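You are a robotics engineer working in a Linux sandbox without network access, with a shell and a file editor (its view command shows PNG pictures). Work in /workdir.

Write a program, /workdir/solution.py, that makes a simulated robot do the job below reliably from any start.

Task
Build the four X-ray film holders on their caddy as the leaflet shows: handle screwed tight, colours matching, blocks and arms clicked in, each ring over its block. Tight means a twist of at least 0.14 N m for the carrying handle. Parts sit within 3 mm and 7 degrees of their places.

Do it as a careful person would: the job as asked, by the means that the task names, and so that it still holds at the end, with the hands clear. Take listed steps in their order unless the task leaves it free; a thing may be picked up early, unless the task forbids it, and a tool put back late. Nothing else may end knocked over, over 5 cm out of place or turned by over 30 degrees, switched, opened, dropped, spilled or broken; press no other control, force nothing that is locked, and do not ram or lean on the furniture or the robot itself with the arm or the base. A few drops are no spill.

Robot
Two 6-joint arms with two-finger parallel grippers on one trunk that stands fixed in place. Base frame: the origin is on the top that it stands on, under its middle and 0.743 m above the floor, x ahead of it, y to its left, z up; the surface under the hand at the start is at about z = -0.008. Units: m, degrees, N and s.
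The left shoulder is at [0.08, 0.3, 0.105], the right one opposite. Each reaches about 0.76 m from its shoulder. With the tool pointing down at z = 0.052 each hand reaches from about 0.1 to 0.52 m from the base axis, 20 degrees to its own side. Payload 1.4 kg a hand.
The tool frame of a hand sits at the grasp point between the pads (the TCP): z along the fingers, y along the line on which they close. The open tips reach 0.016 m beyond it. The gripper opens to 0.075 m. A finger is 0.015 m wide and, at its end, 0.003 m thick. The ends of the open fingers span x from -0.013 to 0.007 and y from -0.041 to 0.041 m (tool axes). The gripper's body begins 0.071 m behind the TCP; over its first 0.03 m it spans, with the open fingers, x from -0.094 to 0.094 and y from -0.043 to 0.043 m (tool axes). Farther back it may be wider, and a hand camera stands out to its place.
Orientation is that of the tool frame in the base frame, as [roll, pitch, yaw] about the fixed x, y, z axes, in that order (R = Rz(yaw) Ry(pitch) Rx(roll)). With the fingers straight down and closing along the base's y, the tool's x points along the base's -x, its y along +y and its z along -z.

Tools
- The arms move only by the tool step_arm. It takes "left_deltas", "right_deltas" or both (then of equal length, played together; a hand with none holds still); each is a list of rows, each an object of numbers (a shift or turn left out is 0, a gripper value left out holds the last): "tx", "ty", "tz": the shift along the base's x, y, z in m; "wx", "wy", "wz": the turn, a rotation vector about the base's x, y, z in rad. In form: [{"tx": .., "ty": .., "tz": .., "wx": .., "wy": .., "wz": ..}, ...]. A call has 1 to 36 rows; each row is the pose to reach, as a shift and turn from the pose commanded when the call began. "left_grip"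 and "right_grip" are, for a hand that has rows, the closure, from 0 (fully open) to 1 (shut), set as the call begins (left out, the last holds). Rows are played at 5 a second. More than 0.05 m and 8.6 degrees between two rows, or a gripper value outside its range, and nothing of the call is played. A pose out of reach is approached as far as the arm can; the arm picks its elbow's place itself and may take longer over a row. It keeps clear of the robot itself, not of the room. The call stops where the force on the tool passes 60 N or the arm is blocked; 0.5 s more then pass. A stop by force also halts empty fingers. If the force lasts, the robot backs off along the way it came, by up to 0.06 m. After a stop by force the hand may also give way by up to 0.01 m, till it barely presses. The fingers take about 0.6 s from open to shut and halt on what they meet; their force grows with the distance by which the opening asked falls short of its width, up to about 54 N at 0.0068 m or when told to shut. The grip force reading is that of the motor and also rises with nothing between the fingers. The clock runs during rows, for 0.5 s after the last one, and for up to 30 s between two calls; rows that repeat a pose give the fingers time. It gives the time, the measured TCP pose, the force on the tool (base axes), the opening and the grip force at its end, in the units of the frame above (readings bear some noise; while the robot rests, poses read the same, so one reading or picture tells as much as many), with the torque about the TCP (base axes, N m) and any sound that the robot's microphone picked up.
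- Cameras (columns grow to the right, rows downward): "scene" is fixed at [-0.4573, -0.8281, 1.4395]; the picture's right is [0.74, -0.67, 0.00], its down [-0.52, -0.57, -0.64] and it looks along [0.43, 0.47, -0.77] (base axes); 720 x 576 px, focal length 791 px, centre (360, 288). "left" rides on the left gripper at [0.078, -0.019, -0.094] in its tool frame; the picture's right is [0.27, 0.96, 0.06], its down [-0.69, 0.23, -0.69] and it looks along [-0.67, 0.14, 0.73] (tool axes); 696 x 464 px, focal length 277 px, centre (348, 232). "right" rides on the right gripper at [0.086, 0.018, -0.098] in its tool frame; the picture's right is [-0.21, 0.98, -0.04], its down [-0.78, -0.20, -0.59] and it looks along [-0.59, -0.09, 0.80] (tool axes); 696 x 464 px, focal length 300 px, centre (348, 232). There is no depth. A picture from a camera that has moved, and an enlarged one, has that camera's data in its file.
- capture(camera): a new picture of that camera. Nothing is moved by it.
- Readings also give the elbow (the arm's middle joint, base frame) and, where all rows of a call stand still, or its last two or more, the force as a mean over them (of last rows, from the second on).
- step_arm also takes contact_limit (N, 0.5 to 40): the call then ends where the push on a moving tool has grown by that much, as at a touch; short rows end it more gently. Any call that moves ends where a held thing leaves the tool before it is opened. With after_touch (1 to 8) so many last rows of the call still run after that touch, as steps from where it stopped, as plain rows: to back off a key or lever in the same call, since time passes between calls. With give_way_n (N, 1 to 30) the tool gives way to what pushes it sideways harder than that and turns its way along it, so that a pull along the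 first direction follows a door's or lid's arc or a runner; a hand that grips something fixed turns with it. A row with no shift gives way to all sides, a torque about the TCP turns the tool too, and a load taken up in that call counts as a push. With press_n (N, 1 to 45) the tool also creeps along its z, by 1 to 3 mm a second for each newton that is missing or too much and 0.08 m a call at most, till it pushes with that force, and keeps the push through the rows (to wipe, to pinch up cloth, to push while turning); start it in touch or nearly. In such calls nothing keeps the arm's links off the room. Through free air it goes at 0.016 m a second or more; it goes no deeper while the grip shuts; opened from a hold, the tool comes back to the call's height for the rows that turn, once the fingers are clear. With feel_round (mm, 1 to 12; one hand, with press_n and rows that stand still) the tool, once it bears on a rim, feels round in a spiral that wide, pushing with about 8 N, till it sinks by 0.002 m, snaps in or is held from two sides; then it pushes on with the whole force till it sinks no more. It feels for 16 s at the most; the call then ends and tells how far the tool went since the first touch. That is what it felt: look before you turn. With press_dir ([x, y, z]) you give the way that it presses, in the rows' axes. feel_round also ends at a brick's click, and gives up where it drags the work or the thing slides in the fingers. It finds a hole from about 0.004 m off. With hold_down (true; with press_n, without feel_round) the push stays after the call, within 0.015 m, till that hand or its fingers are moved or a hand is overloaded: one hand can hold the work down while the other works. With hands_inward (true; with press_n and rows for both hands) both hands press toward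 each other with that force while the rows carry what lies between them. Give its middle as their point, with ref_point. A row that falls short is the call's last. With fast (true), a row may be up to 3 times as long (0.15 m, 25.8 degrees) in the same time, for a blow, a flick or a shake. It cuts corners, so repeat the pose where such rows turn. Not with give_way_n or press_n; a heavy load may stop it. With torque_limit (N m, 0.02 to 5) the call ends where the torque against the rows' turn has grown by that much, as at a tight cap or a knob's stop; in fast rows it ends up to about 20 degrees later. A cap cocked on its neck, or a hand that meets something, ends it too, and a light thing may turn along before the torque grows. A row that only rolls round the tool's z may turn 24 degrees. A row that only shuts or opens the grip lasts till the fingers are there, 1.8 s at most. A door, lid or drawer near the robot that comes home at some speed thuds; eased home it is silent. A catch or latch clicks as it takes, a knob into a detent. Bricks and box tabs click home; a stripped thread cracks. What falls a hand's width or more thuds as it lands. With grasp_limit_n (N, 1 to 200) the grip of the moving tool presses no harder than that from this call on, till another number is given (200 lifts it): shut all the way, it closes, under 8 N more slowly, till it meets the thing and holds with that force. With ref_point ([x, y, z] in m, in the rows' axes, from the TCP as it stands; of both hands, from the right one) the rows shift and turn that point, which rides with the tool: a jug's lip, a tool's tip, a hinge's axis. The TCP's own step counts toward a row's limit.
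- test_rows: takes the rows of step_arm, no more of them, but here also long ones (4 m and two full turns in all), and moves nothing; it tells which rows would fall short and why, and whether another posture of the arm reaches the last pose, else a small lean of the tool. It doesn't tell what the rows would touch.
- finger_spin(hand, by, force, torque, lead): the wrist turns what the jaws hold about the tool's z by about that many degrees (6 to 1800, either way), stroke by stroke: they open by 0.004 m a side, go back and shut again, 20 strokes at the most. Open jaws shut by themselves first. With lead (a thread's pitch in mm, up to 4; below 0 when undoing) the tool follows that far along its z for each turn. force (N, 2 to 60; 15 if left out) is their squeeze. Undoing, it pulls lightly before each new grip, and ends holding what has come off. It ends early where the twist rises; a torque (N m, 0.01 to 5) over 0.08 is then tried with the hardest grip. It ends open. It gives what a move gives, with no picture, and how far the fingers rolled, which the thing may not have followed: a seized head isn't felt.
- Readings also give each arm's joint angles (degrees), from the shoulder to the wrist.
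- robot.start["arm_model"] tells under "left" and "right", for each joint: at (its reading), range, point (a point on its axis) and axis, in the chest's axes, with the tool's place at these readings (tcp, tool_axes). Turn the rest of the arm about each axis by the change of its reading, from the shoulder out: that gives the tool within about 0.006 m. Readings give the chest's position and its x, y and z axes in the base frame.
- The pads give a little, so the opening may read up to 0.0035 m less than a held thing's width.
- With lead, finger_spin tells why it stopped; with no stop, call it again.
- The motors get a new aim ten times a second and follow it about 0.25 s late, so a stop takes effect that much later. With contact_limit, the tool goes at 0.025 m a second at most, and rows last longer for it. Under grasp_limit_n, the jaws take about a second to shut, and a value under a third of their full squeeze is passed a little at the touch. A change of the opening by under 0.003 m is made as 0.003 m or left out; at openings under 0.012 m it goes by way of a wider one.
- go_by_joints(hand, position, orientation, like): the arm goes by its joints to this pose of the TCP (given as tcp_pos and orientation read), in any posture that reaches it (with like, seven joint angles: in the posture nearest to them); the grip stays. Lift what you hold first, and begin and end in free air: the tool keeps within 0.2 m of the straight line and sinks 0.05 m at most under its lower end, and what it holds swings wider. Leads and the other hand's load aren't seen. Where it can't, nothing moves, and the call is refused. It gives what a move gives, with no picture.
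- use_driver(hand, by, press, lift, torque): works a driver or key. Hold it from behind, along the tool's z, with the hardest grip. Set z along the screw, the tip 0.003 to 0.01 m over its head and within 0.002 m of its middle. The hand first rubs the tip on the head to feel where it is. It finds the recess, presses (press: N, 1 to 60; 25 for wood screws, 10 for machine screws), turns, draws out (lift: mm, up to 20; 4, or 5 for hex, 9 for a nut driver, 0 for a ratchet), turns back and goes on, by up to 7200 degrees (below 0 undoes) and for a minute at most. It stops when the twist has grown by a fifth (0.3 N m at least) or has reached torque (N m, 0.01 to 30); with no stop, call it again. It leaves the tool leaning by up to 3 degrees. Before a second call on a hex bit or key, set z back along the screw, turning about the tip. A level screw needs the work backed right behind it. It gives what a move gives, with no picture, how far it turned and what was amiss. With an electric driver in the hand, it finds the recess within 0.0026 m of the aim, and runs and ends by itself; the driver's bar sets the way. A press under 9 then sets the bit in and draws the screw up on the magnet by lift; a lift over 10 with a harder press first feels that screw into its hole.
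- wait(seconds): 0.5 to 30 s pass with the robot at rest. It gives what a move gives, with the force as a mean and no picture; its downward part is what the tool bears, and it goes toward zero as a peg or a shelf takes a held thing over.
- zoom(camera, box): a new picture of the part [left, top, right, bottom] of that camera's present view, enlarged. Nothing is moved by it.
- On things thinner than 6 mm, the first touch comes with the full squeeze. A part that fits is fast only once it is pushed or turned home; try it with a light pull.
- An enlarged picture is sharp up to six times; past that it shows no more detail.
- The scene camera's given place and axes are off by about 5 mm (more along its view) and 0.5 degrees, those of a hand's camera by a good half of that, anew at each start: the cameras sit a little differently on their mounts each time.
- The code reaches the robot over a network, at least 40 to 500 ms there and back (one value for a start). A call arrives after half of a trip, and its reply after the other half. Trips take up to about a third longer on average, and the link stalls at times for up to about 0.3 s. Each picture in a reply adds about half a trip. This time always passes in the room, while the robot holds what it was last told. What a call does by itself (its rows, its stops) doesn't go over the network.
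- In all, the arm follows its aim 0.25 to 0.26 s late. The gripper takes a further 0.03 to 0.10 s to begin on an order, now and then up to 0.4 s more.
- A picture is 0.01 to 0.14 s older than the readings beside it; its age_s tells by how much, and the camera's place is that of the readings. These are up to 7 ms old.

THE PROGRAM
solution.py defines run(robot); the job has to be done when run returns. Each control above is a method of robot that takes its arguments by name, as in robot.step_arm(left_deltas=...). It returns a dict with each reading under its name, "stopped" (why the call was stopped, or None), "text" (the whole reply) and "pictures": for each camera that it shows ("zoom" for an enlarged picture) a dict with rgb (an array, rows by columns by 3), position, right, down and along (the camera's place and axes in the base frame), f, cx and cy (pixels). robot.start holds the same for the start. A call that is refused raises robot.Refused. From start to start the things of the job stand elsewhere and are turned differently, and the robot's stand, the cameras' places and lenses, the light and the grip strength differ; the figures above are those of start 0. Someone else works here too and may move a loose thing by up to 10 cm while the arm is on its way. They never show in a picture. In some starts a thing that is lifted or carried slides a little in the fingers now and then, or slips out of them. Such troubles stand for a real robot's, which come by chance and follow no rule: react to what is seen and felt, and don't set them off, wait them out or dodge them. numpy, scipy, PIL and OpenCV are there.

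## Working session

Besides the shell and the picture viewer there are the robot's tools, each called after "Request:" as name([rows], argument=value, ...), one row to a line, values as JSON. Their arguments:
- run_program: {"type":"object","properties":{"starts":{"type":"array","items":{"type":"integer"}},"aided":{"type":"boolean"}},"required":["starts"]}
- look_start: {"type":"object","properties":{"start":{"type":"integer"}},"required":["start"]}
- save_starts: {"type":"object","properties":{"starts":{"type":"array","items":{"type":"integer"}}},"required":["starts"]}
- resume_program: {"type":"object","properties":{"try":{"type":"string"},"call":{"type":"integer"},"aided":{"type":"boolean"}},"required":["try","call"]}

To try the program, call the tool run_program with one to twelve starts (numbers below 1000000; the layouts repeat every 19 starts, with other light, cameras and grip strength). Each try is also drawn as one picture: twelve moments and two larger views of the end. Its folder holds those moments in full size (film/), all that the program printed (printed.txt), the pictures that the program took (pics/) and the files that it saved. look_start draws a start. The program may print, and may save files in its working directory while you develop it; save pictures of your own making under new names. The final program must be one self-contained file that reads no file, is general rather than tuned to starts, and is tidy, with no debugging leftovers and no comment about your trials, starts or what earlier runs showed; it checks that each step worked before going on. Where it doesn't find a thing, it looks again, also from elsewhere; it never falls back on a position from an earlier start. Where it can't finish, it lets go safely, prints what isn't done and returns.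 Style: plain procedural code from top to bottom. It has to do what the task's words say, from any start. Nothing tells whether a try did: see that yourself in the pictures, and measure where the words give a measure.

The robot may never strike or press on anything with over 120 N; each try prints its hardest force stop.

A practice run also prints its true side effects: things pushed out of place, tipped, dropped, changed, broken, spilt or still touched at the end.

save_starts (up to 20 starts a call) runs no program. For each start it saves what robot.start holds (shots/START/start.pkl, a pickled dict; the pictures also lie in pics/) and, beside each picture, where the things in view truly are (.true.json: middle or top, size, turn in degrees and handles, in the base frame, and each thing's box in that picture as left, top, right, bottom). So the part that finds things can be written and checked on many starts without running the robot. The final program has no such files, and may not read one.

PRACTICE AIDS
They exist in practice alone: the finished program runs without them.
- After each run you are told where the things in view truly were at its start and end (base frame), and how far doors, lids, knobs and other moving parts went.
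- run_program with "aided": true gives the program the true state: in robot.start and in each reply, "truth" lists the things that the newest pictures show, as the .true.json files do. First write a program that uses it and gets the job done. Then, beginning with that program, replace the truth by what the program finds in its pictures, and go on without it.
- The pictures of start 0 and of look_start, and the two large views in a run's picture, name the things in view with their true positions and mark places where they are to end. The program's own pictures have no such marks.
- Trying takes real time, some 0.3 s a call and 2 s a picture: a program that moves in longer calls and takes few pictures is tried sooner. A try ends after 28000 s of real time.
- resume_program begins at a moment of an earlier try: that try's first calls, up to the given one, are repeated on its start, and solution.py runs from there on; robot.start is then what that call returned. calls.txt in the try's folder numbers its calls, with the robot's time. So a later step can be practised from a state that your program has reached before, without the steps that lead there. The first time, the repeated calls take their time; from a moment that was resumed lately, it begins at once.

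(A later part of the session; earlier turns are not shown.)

Request:
run_program(starts=[40,42,44,46,48,50,52,55], aided=true)

```text
start 40: the program ran to its end; ended at 1745 s after 925 calls; force stops 0; side effects: none; picture: runs/032_start40/film.png
truly, at the start (base frame, m): blue aiming ring middle [0.237, -0.21, 0.012], turned -98.0 degrees; yellow aiming ring middle [0.432, -0.303, 0.011], turned 109.0 degrees; red aiming ring middle [0.163, 0.38, 0.004], turned 6.0 degrees; green aiming ring middle [0.337, 0.458, 0.012], turned -91.0 degrees; carrying handle middle [0.4, 0.267, 0.071], turned -7.0 degrees; blue bite block middle [0.29, 0.404, 0.017], turned -40.0 degrees; blue aiming arm middle [0.346, -0.234, 0.013], turned -134.0 degrees; yellow bite block middle [0.425, -0.226, 0.021], turned -116.0 degrees; yellow aiming arm middle [0.323, 0.328, 0.013], turned -164.0 degrees; red bite block middle [0.179, 0.171, 0.017], turned -35.0 degrees; red aiming arm middle [0.512, 0.399, 0.01], turned -15.0 degrees; green bite block middle [0.161, -0.034, 0.013], turned 25.0 degrees; green aiming arm middle [0.518, -0.171, 0.008], turned 147.0 degrees; holder caddy middle [0.356, 0.134, 0.018], turned -91.0 degrees; film holder work board middle [0.356, 0.106, 0.009], turned -91.0 degrees; goods tray middle [0.351, -0.231, -0.113], turned -97.0 degrees
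truly, at the end (base frame, m): blue aiming ring middle [0.405, 0.197, 0.106], turned 88.0 degrees; yellow aiming ring middle [0.402, 0.068, 0.106], turned -92.0 degrees; red aiming ring middle [0.311, 0.199, 0.106], turned 90.0 degrees; green aiming ring middle [0.308, 0.07, 0.106], turned -92.0 degrees; carrying handle middle [0.357, 0.134, 0.085], turned -72.0 degrees; blue bite block middle [0.404, 0.187, 0.035], turned -91.0 degrees; blue aiming arm middle [0.405, 0.214, 0.092], turned -92.0 degrees; yellow bite block middle [0.402, 0.078, 0.035], turned -92.0 degrees; yellow aiming arm middle [0.401, 0.051, 0.092], turned -92.0 degrees; red bite block middle [0.311, 0.189, 0.035], turned -91.0 degrees; red aiming arm middle [0.311, 0.216, 0.092], turned -90.0 degrees; green bite block middle [0.309, 0.08, 0.035], turned -91.0 degrees; green aiming arm middle [0.308, 0.053, 0.092], turned -92.0 degrees; holder caddy middle [0.357, 0.134, 0.018], turned -91.0 degrees; film holder work board middle [0.356, 0.106, 0.009], turned -91.0 degrees; leaflet middle [0.611, 0.101, 0.13], turned -91.0 degrees

start 42: the program ran to its end; ended at 1654 s after 855 calls; force stops 0; side effects: none; picture: runs/032_start42/film.png
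truly, at the start (base frame, m): blue aiming ring middle [0.36, 0.414, 0.008], turned 128.0 degrees; yellow aiming ring middle [0.382, -0.32, 0.008], turned -168.0 degrees; red aiming ring middle [0.159, 0.411, 0.006], turned -95.0 degrees; green aiming ring middle [0.263, -0.248, 0.008], turned -37.0 degrees; carrying handle middle [0.379, 0.218, 0.065], turned -30.0 degrees; blue bite block middle [0.186, 0.332, 0.013], turned 55.0 degrees; blue aiming arm middle [0.446, 0.28, 0.008], turned -172.0 degrees; yellow bite block middle [0.494, -0.227, 0.014], turned 115.0 degrees; yellow aiming arm middle [0.444, -0.163, 0.008], turned -3.0 degrees; red bite block middle [0.249, 0.431, 0.017], turned 147.0 degrees; red aiming arm middle [0.461, 0.367, 0.008], turned 43.0 degrees; green bite block middle [0.165, -0.184, 0.013], turned 126.0 degrees; green aiming arm middle [0.273, -0.138, 0.008], turned -23.0 degrees; holder caddy middle [0.323, 0.084, 0.014], turned -89.0 degrees; film holder work board middle [0.324, 0.058, 0.005], turned -89.0 degrees; leaflet middle [0.593, 0.07, 0.126], turned -90.0 degrees
truly, at the end (base frame, m): blue aiming ring middle [0.374, 0.149, 0.099], turned 88.0 degrees; yellow aiming ring middle [0.371, 0.024, 0.099], turned -91.0 degrees; red aiming ring middle [0.283, 0.151, 0.099], turned 88.0 degrees; green aiming ring middle [0.28, 0.026, 0.099], turned -90.0 degrees; carrying handle middle [0.327, 0.088, 0.078], turned -176.0 degrees; blue bite block middle [0.374, 0.139, 0.03], turned -91.0 degrees; blue aiming arm middle [0.374, 0.166, 0.085], turned -92.0 degrees; yellow bite block middle [0.371, 0.034, 0.03], turned -92.0 degrees; yellow aiming arm middle [0.37, 0.007, 0.085], turned -91.0 degrees; red bite block middle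 [0.283, 0.142, 0.03], turned -92.0 degrees; red aiming arm middle [0.284, 0.168, 0.085], turned -92.0 degrees; green bite block middle [0.281, 0.036, 0.03], turned -92.0 degrees; green aiming arm middle [0.28, 0.01, 0.085], turned -90.0 degrees; holder caddy middle [0.327, 0.088, 0.014], turned -92.0 degrees; leaflet middle [0.593, 0.07, 0.126], turned -89.0 degrees; film holder work board middle [0.324, 0.058, 0.005], turned -89.0 degrees

start 44: the program ran to its end; ended at 1706 s after 778 calls; force stops 0; side effects: none; picture: runs/032_start44/film.png
truly, at the start (base frame, m): blue aiming ring middle [0.364, 0.456, 0.003], turned 76.0 degrees; yellow aiming ring middle [0.376, -0.275, 0.006], turned -50.0 degrees; red aiming ring middle [0.209, 0.442, 0.003], turned -63.0 degrees; green aiming ring middle [0.23, -0.305, 0.006], turned 140.0 degrees; carrying handle middle [0.375, 0.205, 0.062], turned 155.0 degrees; blue bite block middle [0.183, 0.336, 0.01], turned 44.0 degrees; blue aiming arm middle [0.271, 0.418, 0.002], turned -135.0 degrees; yellow bite block middle [0.525, -0.211, 0.011], turned -118.0 degrees; yellow aiming arm middle [0.367, -0.348, -0.002], turned -116.0 degrees; red bite block middle [0.188, 0.15, 0.013], turned -43.0 degrees; red aiming arm middle [0.292, 0.265, 0.006], turned 124.0 degrees; green bite block middle [0.133, -0.133, 0.007], turned 10.0 degrees; green aiming arm middle [0.501, -0.354, -0.002], turned 77.0 degrees; holder caddy middle [0.344, 0.071, 0.011], turned -86.0 degrees; film holder work board middle [0.346, 0.044, 0.002], turned -86.0 degrees; leaflet middle [0.608, 0.048, 0.124], turned -85.0 degrees
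truly, at the end (base frame, m): blue aiming ring middle [0.386, 0.136, 0.096], turned 93.0 degrees; yellow aiming ring middle [0.393, 0.012, 0.096], turned -87.0 degrees; red aiming ring middle [0.296, 0.131, 0.096], turned 94.0 degrees; green aiming ring middle [0.303, 0.007, 0.096], turned -88.0 degrees; carrying handle middle [0.344, 0.072, 0.076], turned -78.0 degrees; blue bite block middle [0.386, 0.127, 0.028], turned -87.0 degrees; blue aiming arm middle [0.385, 0.153, 0.082], turned -87.0 degrees; yellow bite block middle [0.392, 0.022, 0.028], turned -87.0 degrees; yellow aiming arm middle [0.394, -0.004, 0.082], turned -87.0 degrees; red bite block middle [0.297, 0.121, 0.028], turned -87.0 degrees; red aiming arm middle [0.295, 0.147, 0.082], turned -86.0 degrees; green bite block middle [0.303, 0.017, 0.028], turned -87.0 degrees; green aiming arm middle [0.304, -0.009, 0.082], turned -88.0 degrees; holder caddy middle [0.344, 0.072, 0.011], turned -87.0 degrees

start 46: the program ran to its end; ended at 905 s after 357 calls; force stops 0; side effects: none; picture: runs/032_start46/film.png
truly, at the start (base frame, m): blue aiming ring middle [0.451, 0.451, 0.011], turned -40.0 degrees; yellow aiming ring middle [0.489, -0.224, 0.011], turned -88.0 degrees; red aiming ring middle [0.232, 0.432, 0.011], turned 25.0 degrees; green aiming ring middle [0.249, -0.258, 0.011], turned -180.0 degrees; carrying handle middle [0.409, 0.285, 0.068], turned -126.0 degrees; blue bite block middle [0.288, 0.334, 0.016], turned 119.0 degrees; blue aiming arm middle [0.335, 0.502, 0.009], turned -103.0 degrees; yellow bite block middle [0.261, -0.113, 0.02], turned -75.0 degrees; yellow aiming arm middle [0.535, -0.132, 0.008], turned 164.0 degrees; red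 bite block middle [0.147, 0.227, 0.012], turned 58.0 degrees; red aiming arm middle [0.338, 0.362, 0.011], turned 16.0 degrees; green bite block middle [0.367, -0.252, 0.02], turned 79.0 degrees; green aiming arm middle [0.42, -0.149, 0.058], turned -87.0 degrees; holder caddy middle [0.36, 0.135, 0.017], turned -87.0 degrees; film holder work board middle [0.362, 0.108, 0.008], turned -87.0 degrees; leaflet middle [0.616, 0.123, 0.129], turned -87.0 degrees
truly, at the end (base frame, m): blue aiming ring middle [0.451, 0.451, 0.011], turned -40.0 degrees; yellow aiming ring middle [0.489, -0.224, 0.011], turned -88.0 degrees; red aiming ring middle [0.232, 0.432, 0.011], turned 25.0 degrees; green aiming ring middle [0.249, -0.258, 0.011], turned -180.0 degrees; carrying handle middle [0.499, 0.162, 0.016], turned 15.0 degrees; blue bite block middle [0.289, 0.334, 0.016], turned 119.0 degrees; blue aiming arm middle [0.335, 0.502, 0.009], turned -103.0 degrees; yellow bite block middle [0.261, -0.113, 0.02], turned -75.0 degrees; yellow aiming arm middle [0.535, -0.132, 0.008], turned 164.0 degrees; red bite block middle [0.147, 0.227, 0.012], turned 58.0 degrees; red aiming arm middle [0.338, 0.362, 0.011], turned 16.0 degrees; green bite block middle [0.367, -0.252, 0.02], turned 79.0 degrees; green aiming arm middle [0.42, -0.149, 0.058], turned -87.0 degrees; holder caddy middle [0.359, 0.113, 0.017], turned -96.0 degrees; film holder work board middle [0.362, 0.108, 0.008], turned -87.0 degrees; leaflet middle [0.616, 0.123, 0.129], turned -87.0 degrees
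CRASH

start 48: the program ran to its end; ended at 2774 s after 1430 calls; force stops 0; side effects: none; picture: runs/032_start48/film.png
truly, at the start (base frame, m): yellow aiming ring middle [0.357, -0.29, 0.006], turned 54.0 degrees; red aiming ring middle [0.251, 0.391, 0.006], turned 81.0 degrees; green aiming ring middle [0.38, 0.446, 0.006], turned 120.0 degrees; carrying handle middle [0.418, 0.231, 0.062], turned -75.0 degrees; blue bite block middle [0.215, 0.312, 0.006], turned 121.0 degrees; blue aiming arm middle [0.486, 0.336, 0.006], turned -130.0 degrees; yellow bite block middle [0.3, -0.157, 0.014], turned 175.0 degrees; yellow aiming arm middle [0.458, -0.237, 0.004], turned -124.0 degrees; red bite block middle [0.254, 0.216, 0.014], turned -8.0 degrees; red aiming arm middle [0.335, 0.347, 0.006], turned -86.0 degrees; green bite block middle [0.105, -0.022, 0.007], turned 108.0 degrees; green aiming arm middle [0.447, -0.313, -0.002], turned -99.0 degrees; holder caddy middle [0.356, 0.104, 0.011], turned -96.0 degrees; film holder work board middle [0.354, 0.078, 0.002], turned -96.0 degrees; leaflet middle [0.613, 0.04, 0.124], turned -96.0 degrees
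truly, at the end (base frame, m): blue aiming ring middle [0.403, 0.157, 0.095], turned 81.0 degrees; yellow aiming ring middle [0.383, 0.035, 0.095], turned -100.0 degrees; red aiming ring middle [0.315, 0.171, 0.095], turned 76.0 degrees; green aiming ring middle [0.295, 0.049, 0.095], turned -98.0 degrees; carrying handle middle [0.349, 0.103, 0.075], turned 51.0 degrees; blue bite block middle [0.402, 0.147, 0.028], turned -99.0 degrees; blue aiming arm middle [0.406, 0.173, 0.082], turned -99.0 degrees; yellow bite block middle [0.385, 0.044, 0.028], turned -100.0 degrees; yellow aiming arm middle [0.38, 0.018, 0.082], turned -100.0 degrees; red bite block middle [0.314, 0.162, 0.028], turned -100.0 degrees; red aiming arm middle [0.319, 0.187, 0.082], turned -104.0 degrees; green bite block middle [0.297, 0.058, 0.028], turned -100.0 degrees; green aiming arm middle [0.293, 0.033, 0.082], turned -98.0 degrees; holder caddy middle [0.349, 0.103, 0.011], turned -99.0 degrees; film holder work board middle [0.354, 0.078, 0.002], turned -96.0 degrees

start 50: the program ran to its end; ended at 1715 s after 739 calls; force stops 0; side effects: none; picture: runs/032_start50/film.png
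truly, at the start (base frame, m): blue aiming ring middle [0.485, 0.294, 0.006], turned -1.0 degrees; yellow aiming ring middle [0.473, -0.379, 0.004], turned -149.0 degrees; red aiming ring middle [0.181, 0.311, 0.005], turned 6.0 degrees; green aiming ring middle [0.223, -0.466, -0.001], turned 98.0 degrees; carrying handle middle [0.369, 0.134, 0.062], turned -81.0 degrees; blue bite block middle [0.18, 0.019, 0.008], turned -83.0 degrees; blue aiming arm middle [0.374, 0.361, 0.002], turned 45.0 degrees; yellow bite block middle [0.269, -0.244, 0.015], turned -45.0 degrees; yellow aiming arm middle [0.276, -0.278, 0.008], turned -166.0 degrees; red bite block middle [0.171, 0.136, 0.012], turned 136.0 degrees; red aiming arm middle [0.31, 0.204, 0.007], turned 164.0 degrees; green bite block middle [0.205, -0.187, 0.015], turned -110.0 degrees; green aiming arm middle [0.371, -0.257, 0.044], turned 130.0 degrees; film holder work board middle [0.325, -0.045, 0.004], turned -93.0 degrees; holder caddy middle [0.326, -0.018, 0.013], turned -93.0 degrees; leaflet middle [0.59, -0.039, 0.125], turned -92.0 degrees
truly, at the end (base frame, m): blue aiming ring middle [0.372, 0.041, 0.096], turned 87.0 degrees; yellow aiming ring middle [0.367, -0.081, 0.096], turned -92.0 degrees; red aiming ring middle [0.284, 0.045, 0.096], turned 87.0 degrees; green aiming ring middle [0.279, -0.078, 0.096], turned -92.0 degrees; carrying handle middle [0.325, -0.018, 0.076], turned -102.0 degrees; blue bite block middle [0.372, 0.032, 0.029], turned -93.0 degrees; blue aiming arm middle [0.373, 0.057, 0.082], turned -93.0 degrees; yellow bite block middle [0.367, -0.072, 0.029], turned -93.0 degrees; yellow aiming arm middle [0.366, -0.098, 0.082], turned -92.0 degrees; red bite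 block middle [0.283, 0.035, 0.029], turned -93.0 degrees; red aiming arm middle [0.284, 0.061, 0.082], turned -93.0 degrees; green bite block middle [0.279, -0.068, 0.029], turned -92.0 degrees; green aiming arm middle [0.278, -0.094, 0.082], turned -92.0 degrees

start 52: the program ran to its end; ended at 1298 s after 683 calls; force stops 0; side effects: none; picture: runs/032_start52/film.png
truly, at the start (base frame, m): blue aiming ring middle [0.425, 0.431, 0.006], turned 158.0 degrees; yellow aiming ring middle [0.443, -0.314, 0.007], turned -93.0 degrees; red aiming ring middle [0.242, 0.356, 0.009], turned 179.0 degrees; green aiming ring middle [0.192, -0.341, 0.009], turned 179.0 degrees; carrying handle middle [0.354, 0.217, 0.066], turned 68.0 degrees; blue bite block middle [0.179, 0.192, 0.014], turned 33.0 degrees; blue aiming arm middle [0.4, 0.277, 0.056], turned -2.0 degrees; yellow bite block middle [0.371, -0.282, 0.018], turned 89.0 degrees; yellow aiming arm middle [0.314, -0.291, 0.01], turned 171.0 degrees; red bite block middle [0.163, 0.253, 0.018], turned 90.0 degrees; red aiming arm middle [0.301, 0.275, 0.01], turned 31.0 degrees; green bite block middle [0.216, -0.204, 0.018], turned 54.0 degrees; green aiming arm middle [0.287, -0.212, 0.01], turned -28.0 degrees; holder caddy middle [0.298, 0.06, 0.015], turned -92.0 degrees; film holder work board middle [0.297, 0.033, 0.006], turned -92.0 degrees; leaflet middle [0.557, 0.016, 0.128], turned -92.0 degrees
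truly, at the end (base frame, m): blue aiming ring middle [0.344, 0.12, 0.1], turned 89.0 degrees; yellow aiming ring middle [0.341, -0.004, 0.1], turned -91.0 degrees; red aiming ring middle [0.254, 0.123, 0.1], turned 88.0 degrees; green aiming ring middle [0.251, -0.002, 0.1], turned -91.0 degrees; carrying handle middle [0.297, 0.059, 0.079], turned 110.0 degrees; blue bite block middle [0.344, 0.111, 0.032], turned -91.0 degrees; blue aiming arm middle [0.344, 0.137, 0.086], turned -91.0 degrees; yellow bite block middle [0.341, 0.006, 0.032], turned -91.0 degrees; yellow aiming arm middle [0.34, -0.02, 0.086], turned -91.0 degrees; red bite block middle [0.254, 0.113, 0.032], turned -92.0 degrees; red aiming arm middle [0.255, 0.139, 0.086], turned -92.0 degrees; green bite block middle [0.251, 0.008, 0.032], turned -92.0 degrees; green aiming arm middle [0.251, -0.018, 0.086], turned -91.0 degrees; holder caddy middle [0.297, 0.059, 0.015], turned -92.0 degrees

start 55: the program ran to its end; ended at 1612 s after 651 calls; force stops 0; side effects: none; picture: runs/032_start55/film.png
truly, at the start (base frame, m): blue aiming ring middle [0.397, 0.539, 0.006], turned 28.0 degrees; yellow aiming ring middle [0.296, -0.178, 0.01], turned -131.0 degrees; green aiming ring middle [0.227, -0.234, 0.01], turned 80.0 degrees; carrying handle middle [0.381, 0.288, 0.065], turned 168.0 degrees; blue bite block middle [0.18, 0.307, 0.011], turned -67.0 degrees; blue aiming arm middle [0.471, 0.43, 0.008], turned -14.0 degrees; yellow bite block middle [0.473, -0.136, 0.018], turned -61.0 degrees; yellow aiming arm middle [0.481, -0.228, 0.008], turned 162.0 degrees; red bite block middle [0.246, 0.397, 0.019], turned 32.0 degrees; red aiming arm middle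 [0.318, 0.44, 0.011], turned 178.0 degrees; green bite block middle [0.171, 0.005, 0.015], turned -72.0 degrees; green aiming arm middle [0.398, -0.205, 0.011], turned -165.0 degrees; holder caddy middle [0.329, 0.164, 0.016], turned -90.0 degrees; film holder work board middle [0.329, 0.138, 0.007], turned -90.0 degrees; leaflet middle [0.59, 0.143, 0.129], turned -91.0 degrees
truly, at the end (base frame, m): blue aiming ring middle [0.397, 0.539, 0.006], turned 29.0 degrees; yellow aiming ring middle [0.296, -0.178, 0.01], turned -131.0 degrees; red aiming ring middle [0.228, 0.534, 0.008], turned 115.0 degrees; green aiming ring middle [0.227, -0.234, 0.01], turned 80.0 degrees; carrying handle middle [0.45, 0.331, 0.011], turned -37.0 degrees; blue bite block middle [0.181, 0.307, 0.011], turned -64.0 degrees; blue aiming arm middle [0.471, 0.43, 0.008], turned -14.0 degrees; yellow bite block middle [0.474, -0.136, 0.018], turned -60.0 degrees; yellow aiming arm middle [0.481, -0.227, 0.008], turned 162.0 degrees; red bite block middle [0.246, 0.397, 0.019], turned 32.0 degrees; red aiming arm middle [0.318, 0.44, 0.011], turned 178.0 degrees; green bite block middle [0.171, 0.005, 0.015], turned -73.0 degrees; green aiming arm middle [0.398, -0.205, 0.011], turned -165.0 degrees; holder caddy middle [0.329, 0.164, 0.016], turned -90.0 degrees; leaflet middle [0.595, 0.142, 0.129], turned -91.0 degrees; film holder work board middle [0.329, 0.138, 0.007], turned -90.0 degrees
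```

```bash
cd /workdir/dev && ./fin && ls src && wc -l src/*
```

```text
unused globals set()
unused in find_in_hand {'score'}
2270 lines, longest 133
00_head.py
10_kin.py
20_shape.py
25_models.py
30_vision.py
40_room.py
50_motion.py
60_look.py
65_calib.py
70_find.py
75_start.py
80_plan.py
85_touch.py
88_check.py
90_steps.py
92_screw.py
95_main.py
    81 src/00_head.py
    91 src/10_kin.py
    51 src/20_shape.py
   120 src/25_models.py
   174 src/30_vision.py
   130 src/40_room.py
   144 src/50_motion.py
   137 src/60_look.py
    74 src/65_calib.py
   289 src/70_find.py
   137 src/75_start.py
   263 src/80_plan.py
    77 src/85_touch.py
   126 src/88_check.py
   140 src/90_steps.py
    74 src/92_screw.py
   185 src/95_main.py
  2293 total
```

```bash
cd /workdir/dev && ./sb 032 | cut -c1-220 | head -120
```

```text
# 032_start40 1786 1742 924 
 !! DROP handle [367.75 155.41 51.85] @91
 S:forced @91
 tight 1433 0.54 @167
 !! DROP red block [313.41 192.13 51.98] @206
 S:forced @206
 S:red block was not found @261,313,367
 S:blue arm lies otherwise than it did @579
 !! DROP green arm [ 401.17 -142.31 52.25] @686
 S:forced @686
# 032_start42 1725 1650 854 
 missing ['green ring', 'red ring'] @111
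 !! DROP handle [313.24 92.29 51.3 ] @124
 S:forced @124
 tight 1132 0.57 @236
 S:blue block lies otherwise than it did @360
 !! {'heard': 'thud'} @372
 !! DROP blue block [350.88 51.6 190.34] @374
 S:forced @374
 S:blue block lies otherwise than it did @404,423
 !! DROP green arm [123.62 -76.14 27.91] @569
 S:forced @569
 !! {'heard': 'thud'} @719
 !! DROP yellow ring [ 460.18 -140.95 184.51] @721
 S:forced @721
 S:yellow ring is not in fingers as it should be @739
 S:yellow ring lies otherwise than it did @749,751,753
# 032_start44 1718 1701 777 
 tight 1237 0.45 @144
 S:blue block lies otherwise than it did @261
 !! DROP yellow arm [ 441.09 -303.1 67.97] @299
 S:forced @299
 !! {'heard': 'thud'} @364
 !! DROP blue arm [261.54 -51.62 165.79] @366
 S:forced @366
 !! DROP green arm [386. -78.75 62.7 ] @484
 S:forced @484
 !! {'heard': 'thud'} @578
 !! DROP yellow ring [ 403.9 -124.5 178.64] @580
 S:forced @580
 !! DROP blue ring [375.41 166.23 157.07] @624
 S:forced @624
 S:blue ring lies otherwise than it did @647,665
 !! {'heard': 'thud'} @698
 !! DROP green ring [ 255.8 -192.41 144.03] @700
 S:forced @700
 !! {'heard': 'thud'} @741
 !! DROP red ring [279.54 245.51 153.43] @743
 S:forced @743
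# 032_start46 
 !! DROP handle [353.95 219. 43.55] @101
 S:forced @101
 S:handle was not found @190,300,357
 len(same)>9 or same[-1]-same[0]>600: raise RuntimeError('dev stop') @if
 dev stop @RuntimeError:
# 032_start48 3053 2770 1429
 !! DROP handle [355.54 114.18 44.84] @103
 S:forced @103
 tight 1350 0.43 @667
 !! DROP yellow block [379.84 41.79 42.7 ] @761
 S:forced @761
 S:blue block lies otherwise than it did @838,858
 !! DROP blue block [382.1 141.97 59.6 ] @870
 S:forced @870
 !! DROP yellow ring [168.71 -61.4 17.75] @1224
 S:forced @1224
 !! DROP blue ring [ 156.59 -170.94 87.5 ] @1265
 S:forced @1265
 !! DROP red ring [318.33 204.07 158.2 ] @1348
 S:forced @1348
 S:red ring lies otherwise than it did @1397,1399
# 032_start50 1642 1710 738 
 tight 1117 0.49 @167
 !! {'heard': 'thud'} @268
 !! DROP blue block [ 282.66 -111.03 169.25] @270
 S:forced @270
 S:blue block lies otherwise than it did @294
 S:yellow arm lies otherwise than it did @315
 !! DROP yellow arm [358.32 -77.04 80.63] @356
 S:forced @356
 S:yellow arm is not where it was @369,377
 !! {'heard': 'thud'} @450
 !! DROP blue arm [277.26 19.22 132.4 ] @452
 S:forced @452
 S:left arm did not get where it was sent @483
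 !! {'heard': 'thud'} @626
 !! DROP blue ring [408.01 55.25 219.87] @628
 S:forced @628
 !! {'heard': 'thud'} @666
 !! DROP green ring [ 296.32 -371.91 116.28] @668
 S:forced @668
# 032_start52 1335 1294 682 
 tight 1237 0.56 @145
 !! DROP red block [241.9 113.09 47.85] @201
 S:forced @201
 S:blue block lies otherwise than it did @265
 !! DROP yellow arm [ 368.31 -199.76 87.9 ] @316
 S:forced @316
 S:yellow arm lies otherwise than it did @342
 S:green arm lies otherwise than it did @403
 !! {'heard': 'thud'} @459
 !! DROP red arm [382.18 91.98 260.58] @461
 S:forced @461
 !! DROP green ring [ 213.05 -264.2 56.72] @597
 S:forced @597
 !! DROP red ring [254.9 277.86 122.94] @655
 S:forced @655
# 032_start55 1601 1609 650 
 !! DROP handle [320.53 165.8 51.21] @87
 S:forced @87
 !! {'stopped': 'stopped in row 5 (left hand): held thing left tool; commanded pose is n @88
 !! {'stopped in row 5 (left hand)': 'held thing left tool; commanded pose is now measur @88
 handle is not in fingers as it should be @90
```

```bash
cd /workdir/dev && cat src/00_head.py src/10_kin.py src/20_shape.py src/25_models.py
```

```text
"""Builds the four X-ray film holders on their caddy, in the order of the leaflet."""
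import itertools
import re

import cv2
import numpy as np
from scipy.optimize import least_squares
from scipy.spatial import ConvexHull
from scipy.spatial.transform import Rotation

HANDS = ("left", "right")
OTHER = {"left": "right", "right": "left"}
ORDER = ("handle", "green block", "red block", "yellow block", "blue block", "yellow arm", "blue arm", "green arm", "red arm",
         "yellow ring", "blue ring", "green ring", "red ring")
MM = 0.001
DEG = np.pi / 180
X, Y, Z = np.eye(3)

DICE = np.random.default_rng(0)
S = {}          # state of the run: the robot, its last reply, both arms and the things seen


class Setback(Exception):
    """A step did not work; the part has to be looked for and tried anew."""


# ---------------------------------------------------------------- poses

def unit(v):
    return v / np.linalg.norm(v, axis=-1, keepdims=True)


def pose(p=(0, 0, 0), R=np.eye(3)):
    p, R = np.asarray(p, float), np.asarray(R, float)
    T = np.zeros(np.broadcast_shapes(p.shape[:-1], R.shape[:-2]) + (4, 4))
    T[..., :3, :3], T[..., :3, 3], T[..., 3, 3] = R, p, 1
    return T


def turn(axis, angle):
    """Pose (or stack of poses) that turns about a unit axis through the origin."""
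    a = np.asarray(angle, float)[..., None, None]
    K = np.zeros((4, 4))
    K[:3, :3] = [[0, -axis[2], axis[1]], [axis[2], 0, -axis[0]], [-axis[1], axis[0], 0]]
    return np.eye(4) + np.sin(a) * K + (1 - np.cos(a)) * (K @ K)


def inv(T):
    Rt = np.swapaxes(T[..., :3, :3], -1, -2)
    return pose(-(Rt @ T[..., :3, 3:])[..., 0], Rt)


def place(T, points):
    """Points given in the frame T, in the frame that T is given in."""
    points = np.asarray(points, float)
    if points.ndim == 1:
        return T[..., :3, :3] @ points + T[..., :3, 3]
    return points @ np.swapaxes(T[..., :3, :3], -1, -2) + T[..., None, :3, 3]


def nudged(T, d):
    """T shifted by d[:3] and turned about its own origin by the rotation vector d[3:]."""
    d = np.asarray(d, float)
    return pose(T[..., :3, 3] + d[..., :3], Rotation.from_rotvec(d[..., 3:]).as_matrix() @ T[..., :3, :3])


def offset(T, origin):
    """The nudge that takes origin to T."""
    R = T[..., :3, :3] @ np.swapaxes(origin[..., :3, :3], -1, -2)
    w = Rotation.from_matrix(R.reshape(-1, 3, 3)).as_rotvec().reshape(R.shape[:-1])
    return np.concatenate([T[..., :3, 3] - origin[..., :3, 3], w], -1)


def raised(T, height):
    return pose(np.multiply.outer(height, Z)) @ T


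def norm(v):
    return np.linalg.norm(v, axis=-1)


# ---------------------------------------------------------------- kinematics

SHOULDER_OUT, UPPER_ARM, FOREARM, WRIST_LINK = 0.02, 0.264, (0.245, 0, 0.06), 0.074
WRIST_IN_TOOL = np.array([-0.044, 0, -0.1663])
HAND_MIDDLE = np.array([-0.04, 0, -0.11])
LINKS = [pose(p) for p in ((0, 0, 0), (SHOULDER_OUT, 0, 0), (0, 0, UPPER_ARM), FOREARM,
                           (WRIST_LINK, 0, 0), (0, 0, 0))]
AXES = (Z, Y, Y, Y, Z, X)
FLANGE = turn(Y, 90 * DEG) @ pose(-WRIST_IN_TOOL)
WEIGHT_PLAY = np.array([0, 0, 0, 0.1, 0.17, 0]) * DEG
BACKLASH = np.array([0.14, 0.03, 0, 0.01, 0.04, 0.02]) * DEG
USED_JOINTS = [0, 1, 3, 4, 5, 6]


def angles_of(hand, degrees):
    """Joint readings as right-handed angles about AXES."""
    s = -1 if hand == "left" else 1
    used = np.asarray(degrees, float)[..., USED_JOINTS]
    return (used - [0, 0, 90, 0, 90, 0]) * [s, 1, 1, 1, -s, s] * DEG


def link_frames(hand, q):
    """The frames of the six links and of the tool."""
    frames, T = [], S[hand]["base"]
    for i in range(6):
        T = T @ LINKS[i] @ turn(AXES[i], q[..., i])
        frames.append(T)
    return frames + [T @ FLANGE]


def forward(hand, q):
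    return link_frames(hand, q)[-1]


def inverse(hand, T):
    """Elbow-up joint angles for tool poses; NaN where the arm is too short."""
    T = inv(S[hand]["base"]) @ T
    w = place(T, WRIST_IN_TOOL)
    q1 = np.arctan2(w[..., 1], w[..., 0])
    R = (turn(Z, -q1) @ T @ inv(FLANGE))[..., :3, :3]
    pitch = np.arctan2(-R[..., 2, 0], R[..., 0, 0])
    pitch = np.where(pitch < -2, pitch + 2 * np.pi, pitch)
    q5 = np.arcsin(np.clip(R[..., 1, 0], -1, 1))
    q6 = np.arctan2(-R[..., 1, 2], R[..., 1, 1])
    r = np.hypot(w[..., 0], w[..., 1]) - SHOULDER_OUT - WRIST_LINK * np.cos(pitch)
    z = w[..., 2] + WRIST_LINK * np.sin(pitch)
    fore, kink = norm(FOREARM), np.arctan2(FOREARM[0], FOREARM[2])
    cosine = (r * r + z * z - UPPER_ARM ** 2 - fore ** 2) / (2 * UPPER_ARM * fore)
    bend = np.arccos(np.where(np.abs(cosine) < 1, cosine, np.nan))
    q2 = np.arctan2(r, z) - np.arctan2(fore * np.sin(bend), UPPER_ARM + fore * np.cos(bend))
    q3 = bend - kink
    return np.stack([q1, q2, q3, pitch - q2 - q3, q5, q6], -1)


def joint_room(hand, q):
    """How far the joints are from their ends; negative where a posture can't be taken."""
    low, high = S[hand]["limits"]
    return np.nan_to_num(np.minimum(q - low, high - q).min(-1), nan=-1.0)


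def jacobian(hand, q):
    frames = link_frames(hand, q)
    tcp = frames[-1][..., :3, 3]
    axes = [F[..., :3, :3] @ a for F, a in zip(frames, AXES)]
    return np.stack([np.concatenate([np.cross(a, tcp - F[..., :3, 3]), a], -1)
                     for F, a in zip(frames, axes)], -1)


def pose_as_read(hand, motors):
    """The tool's pose as the robot itself reckons it."""
    return S[hand]["nominal base"] @ inv(S[hand]["base"]) @ forward(hand, motors)


def read_joints(hand, reply):
    """The motors' angles, sharpened with the finer reading of the tool's position."""
    q = angles_of(hand, reply[hand + "_joint angles"])
    R = Rotation.from_euler("xyz", reply[hand + "_orientation"], degrees=True).as_matrix()
    weight = np.repeat([0.1 * DEG / (0.1 * MM), 1], 3)
    A = jacobian(hand, q) * weight[:, None]
    b = offset(pose(reply[hand + "_tcp_pos"], R), pose_as_read(hand, q)) * weight
    return q + np.linalg.solve(A.T @ A + np.eye(6), A.T @ b)


def slip(hand, q):
    """How far the joints differ from their motors: by fixed offsets, and by give and play under the arm's weight."""
    frames = link_frames(hand, q)
    middle = place(frames[-1], HAND_MIDDLE)
    levers = np.stack([np.cross(F[..., :3, :3] @ a, middle - F[..., :3, 3])[..., 2] for F, a in zip(frames, AXES)], -1)
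    return S[hand]["offsets"] + S[hand]["give"] * levers - WEIGHT_PLAY * np.tanh(levers / 0.01)


# ---------------------------------------------------------------- shapes

def box(xs, ys, zs, radius=0.0):
    """Corner points of a box, with its edges rounded by the radius."""
    corners = np.array(list(itertools.product(xs, ys, zs)), float)
    inward = np.sign(corners.mean(0) - corners) * radius * (2 - np.sqrt(2))
    return np.unique(np.concatenate([corners + inward * (1 - axis) for axis in (X, Y, Z)]), axis=0)


def lathe(profile, sides=24):
    """Points of a body of revolution about z, from (radius, z) pairs."""
    a = np.arange(sides) * 2 * np.pi / sides
    return np.concatenate([np.c_[r * np.cos(a), r * np.sin(a), np.full(sides, z)] for r, z in profile])


def shape(solids, scale, spacing=1.2 * MM):
    """A body made of convex solids, each (tone, points in mm): its faces and points along its edges."""
    planes, samples = [], []
    for index, (_, points) in enumerate(solids):
        hull = ConvexHull(np.asarray(points, float))
        faces = hull.equations
        planes.append(faces[np.unique(faces.round(5) + 0.0, axis=0, return_index=True)[1]] * [1, 1, 1, scale * MM])
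        for i, k in np.ndindex(hull.neighbors.shape):
            j = hull.neighbors[i, k]
            if i < j and faces[i, :3] @ faces[j, :3] < 0.9999:
                a, b = hull.points[np.delete(hull.simplices[i], k)] * scale * MM
                count = int(np.clip(round(norm(b - a) / spacing), 1, 40))
                samples += [np.r_[a + (b - a) * (n + 0.5) / count, unit(b - a), faces[i, :3], faces[j, :3], index]
                            for n in range(count)]
    samples = np.array(samples)
    corners = [np.asarray(points, float) * scale * MM for _, points in solids]
    low, high = np.array([c.min(0) for c in corners]), np.array([c.max(0) for c in corners])
    middle = (low.min(0) + high.max(0)) / 2
    return dict(tones=np.array([tone for tone, _ in solids]), corners=corners, points=np.concatenate(corners),
                planes=np.concatenate(planes), first=np.cumsum([0] + [len(p) for p in planes[:-1]]),
                at=samples[:, :3], along=samples[:, 3:6], normals=samples[:, 6:12].reshape(-1, 2, 3),
                owner=samples[:, 12].astype(int), low=low, high=high, middle=middle,
                radius=norm(np.concatenate(corners) - middle).max())


def ray_entry(body, eye, targets, swell=0.0):
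    """Where the rays from eye (0) to targets (1) enter each solid of the body; inf where they miss it."""
    normals = body["planes"][:, :3]
    height = normals @ eye + body["planes"][:, 3] - swell
    rate = (targets - eye) @ normals.T
    t = -height / np.where(np.abs(rate) < 1e-12, 1e-12, rate)
    enter = np.maximum.reduceat(np.where(rate <= -1e-12, t, 0), body["first"], axis=1)
    leave = np.minimum.reduceat(np.where(rate > -1e-12, t, np.inf), body["first"], axis=1)
    return np.where(enter < leave, enter, np.inf)


# ---------------------------------------------------------------- the kit and the robot, in mm

BLOCK_FOOT = {"green": (42, 34), "red": (36, 46), "yellow": (32, 42), "blue": (40, 26)}
CORNER = {"green": (-1, -1), "red": (-1, 1), "yellow": (1, -1), "blue": (1, 1)}
POCKET_AT = np.array([47.0, 55.0])
POST_OUT, POST_TOP, CRANK, COLLAR_TOP, ROD_TOP, PEG = 9.0, 32.0, 38.0, 50.0, 95.0, 13.0
CADDY_THICK, BOARD_THICK, STAND_HIGH, STUD_HIGH = 15.0, 8.0, 15.0, 11.0
BOARD_AT = (0.0, -28.0)
STANDS_AT = ((30.3, 212.3), (100.3, 212.3), (45.3, -281.5), (110.3, -281.5))
PIN_AT = (60.5, 151.5)
# Sections of a finger: z, back and front x, inner and outer y counted from the jaw's face.
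FINGER = np.array([(12.8, -4.3, 7.2, -0.7, 1.9), (-12.9, -26.8, 7.1, -0.2, 6.5), (-37.1, -45.4, 7.2, 1.5, 16.5),
                   (-49.1, -62, 7.2, 1.6, 21.5)])


def block_solids(colour):
    x, y = np.array(BLOCK_FOOT[colour]) / 2
    return [(colour, box((-x, x), (-y, y), (0, 4))),
            (colour, box((POST_OUT - 6.5, POST_OUT + 6.5), (-10, 10), (1, POST_TOP - 0.4), 0.4))]


def square(x, half, zs, radius=0.0):
    return box((x - half, x + half), (-half, half), zs, radius)


def arm_solids(colour):
    return [(colour, box((-7, 7), (-8, 8), (0, 16), 1.8)),
            (colour, square(CRANK, 5.5, (COLLAR_TOP - 5, COLLAR_TOP), 1.2)),
            ("steel", box((6, CRANK), (-2.5, 2.5), (0, 5))),
            ("steel", np.r_[square(CRANK, 2.5, (0, ROD_TOP - 4)), square(CRANK, 1.15, (ROD_TOP,))]),
            ("steel", np.r_[square(0, 2.5, (1, 2.5 - PEG)), square(0, 1.2, (-PEG,))])]


def ring_solids(colour):
    middle, angles = -POST_OUT - CRANK, np.linspace(0, 2 * np.pi, 33)
    wall = [[(middle + r * np.cos(a), r * np.sin(a), z) for r in (28, 34) for a in pair for z in (0, 5)]
            for pair in zip(angles, angles[1:])]
    return [(colour, points) for points in [square(0, 6.9, (0, 13.7)), box((middle + 32, -6), (-6, 6), (0, 5))] + wall]


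def handle_solids():
    return [("steel", lathe([(11, 0), (11, 3.5), (7.5, 9.4)], 96)), ("steel", lathe([(5.2, 8), (5.2, 116)])),
            ("dark", lathe([(12, 115.5), (14, 117.5), (14, 130), (12, 132)]))]


def caddy_solids():
    arc = np.linspace(0, np.pi / 2, 4)
    plate = [(sx * (70 + r * np.cos(a)), sy * (85 + r * np.sin(a)), z) for sx, sy in CORNER.values() for a in arc
             for r, z in ((18.5, 0), (20, -1.5), (20, -11), (18.5, -12.5))]
    solids = [("white", plate), ("steel", lathe([(3, 0), (3, STUD_HIGH - 1), (2.5, STUD_HIGH)], 12))]
    rim = [(0, 0), (2.8, 0), (2.8, 4.8), (1.4, 4.8), (0, 1.1)]
    for colour, corner in CORNER.items():
        y, x = np.array(BLOCK_FOOT[colour]) / 2 + 0.6
        middle = np.r_[POCKET_AT * corner, 0]
        for side in (1, -1):
            solids.append((colour, middle + [(end * (x + 2.8), side * (y + u), z) for u, z in rim for end in (1, -1)]))
            solids.append((colour, middle + [(side * (x + u), end * y, z) for u, z in rim for end in (1, -1)]))
    return solids


def stand_solids():
    return [("white", box((-14, 52), (-12, 12), (-STAND_HIGH, 0))), ("steel", square(0, 2.9, (-0.01, 0.01)))]


def finger_solids(opening):
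    sections = [[box((back, front), (side * (opening / 2 + inner), side * (opening / 2 + outer)), (z,))
                 for z, back, front, inner, outer in FINGER] for side in (1, -1)]
    return ([("dark", np.r_[a, b]) for finger in sections for a, b in zip(finger, finger[1:])]
            + [("unseen", box((-95, 9), (side * opening / 2, side * (opening / 2 + 29)), (-70, -47))) for side in (1, -1)]
            + [("unseen", box((-93, 12), (-48, 48), (-90, -59)))])


def bulk(*boxes):
    """A body that only matters as something in the way."""
    return shape([("unseen", box(*b)) for b in boxes], 1.0, 1.0)


LINK_BULK = {1: bulk(((-40, 40), (-45, 45), (-40, 304))), 2: bulk(((-40, 280), (-38, 38), (20, 100))),
             3: bulk(((-35, 110), (-40, 40), (-35, 95))),
             6: bulk(((-95, 12), (-66, 66), (-90, 12)), ((-76, -12), (-32, 32), (-195, -90)),
                     ((-12, 104), (-35, 35), (-128, -78)))}


def beads(first, last, count):
    """A row of balls: x, y, z, radius."""
    return np.linspace(first, last, count) * MM


LINK_BALLS = {1: beads((0, 0, 170, 40), (0, 0, 264, 50), 3), 2: beads((20, 0, 55, 42), (245, 0, 60, 42), 7),
              3: np.r_[beads((74, 0, 0, 36), (74, 0, 62, 38), 3), beads((30, 0, 45, 40), (30, 0, 45, 40), 1)]}


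def hand_balls(hand, opening):
    """Balls that fill the gripper and its camera, in the tool's frame."""
    rows = []
    for z, count in ((10, 3), (5, 3), (0, 4), (-6, 4), (-13, 4), (-21, 4), (-31, 4), (-42, 4)):
        back, front, inner, outer = (np.interp(-z, -FINGER[:, 0], column) for column in FINGER[:, 1:].T)
        y, r = opening / MM / 2 + (inner + outer) / 2, (outer - inner) / 2
        rows += [beads((back + r, side * y, z, r), (front - 0.8 * r, side * y, z, r), count) for side in (1, -1)]
    for side in (1, -1):
        y = side * (opening / MM / 2 + 13)
        rows += [beads((-82, y, -59, 12), (-3, y, -57, 12), 6), beads((-77, side * 29, -73, 16), (-8, side * 29, -73, 16), 4)]
    lens = S[hand]["mount"][:3, 3] / MM - 9 * S[hand]["mount"][:3, 2]
    rows += [beads((-77, 0, -74, 16), (-8, 0, -74, 16), 4), beads((-44, 0, -100, 32), (-44, 0, -166, 34), 3),
             beads((-5, 0, -120, 14), (*lens[:2] - [8, 0], -118, 12), 6), beads((*lens, 18), (*lens, 18), 1)]
    return np.concatenate(rows)


def body_balls(body):
    """Balls along the edges of a body's solids."""
    rows = []
    for low, high in zip(body["low"], body["high"]):
        r = min((high - low).min() / 2, 5 * MM)
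        counts = np.where(high - low < 12 * MM, 1, np.ceil((high - low - 2 * r) / (9 * MM)) + 1).astype(int)
        grid = [np.linspace(a + r, b - r, n) if n > 1 else [(a + b) / 2] for a, b, n in zip(low, high, counts)]
        r = max([r] + list((high - low)[counts == 1] / 2))
        rows += [(*p, r) for p in itertools.product(*grid)]
    return np.array(rows)
```

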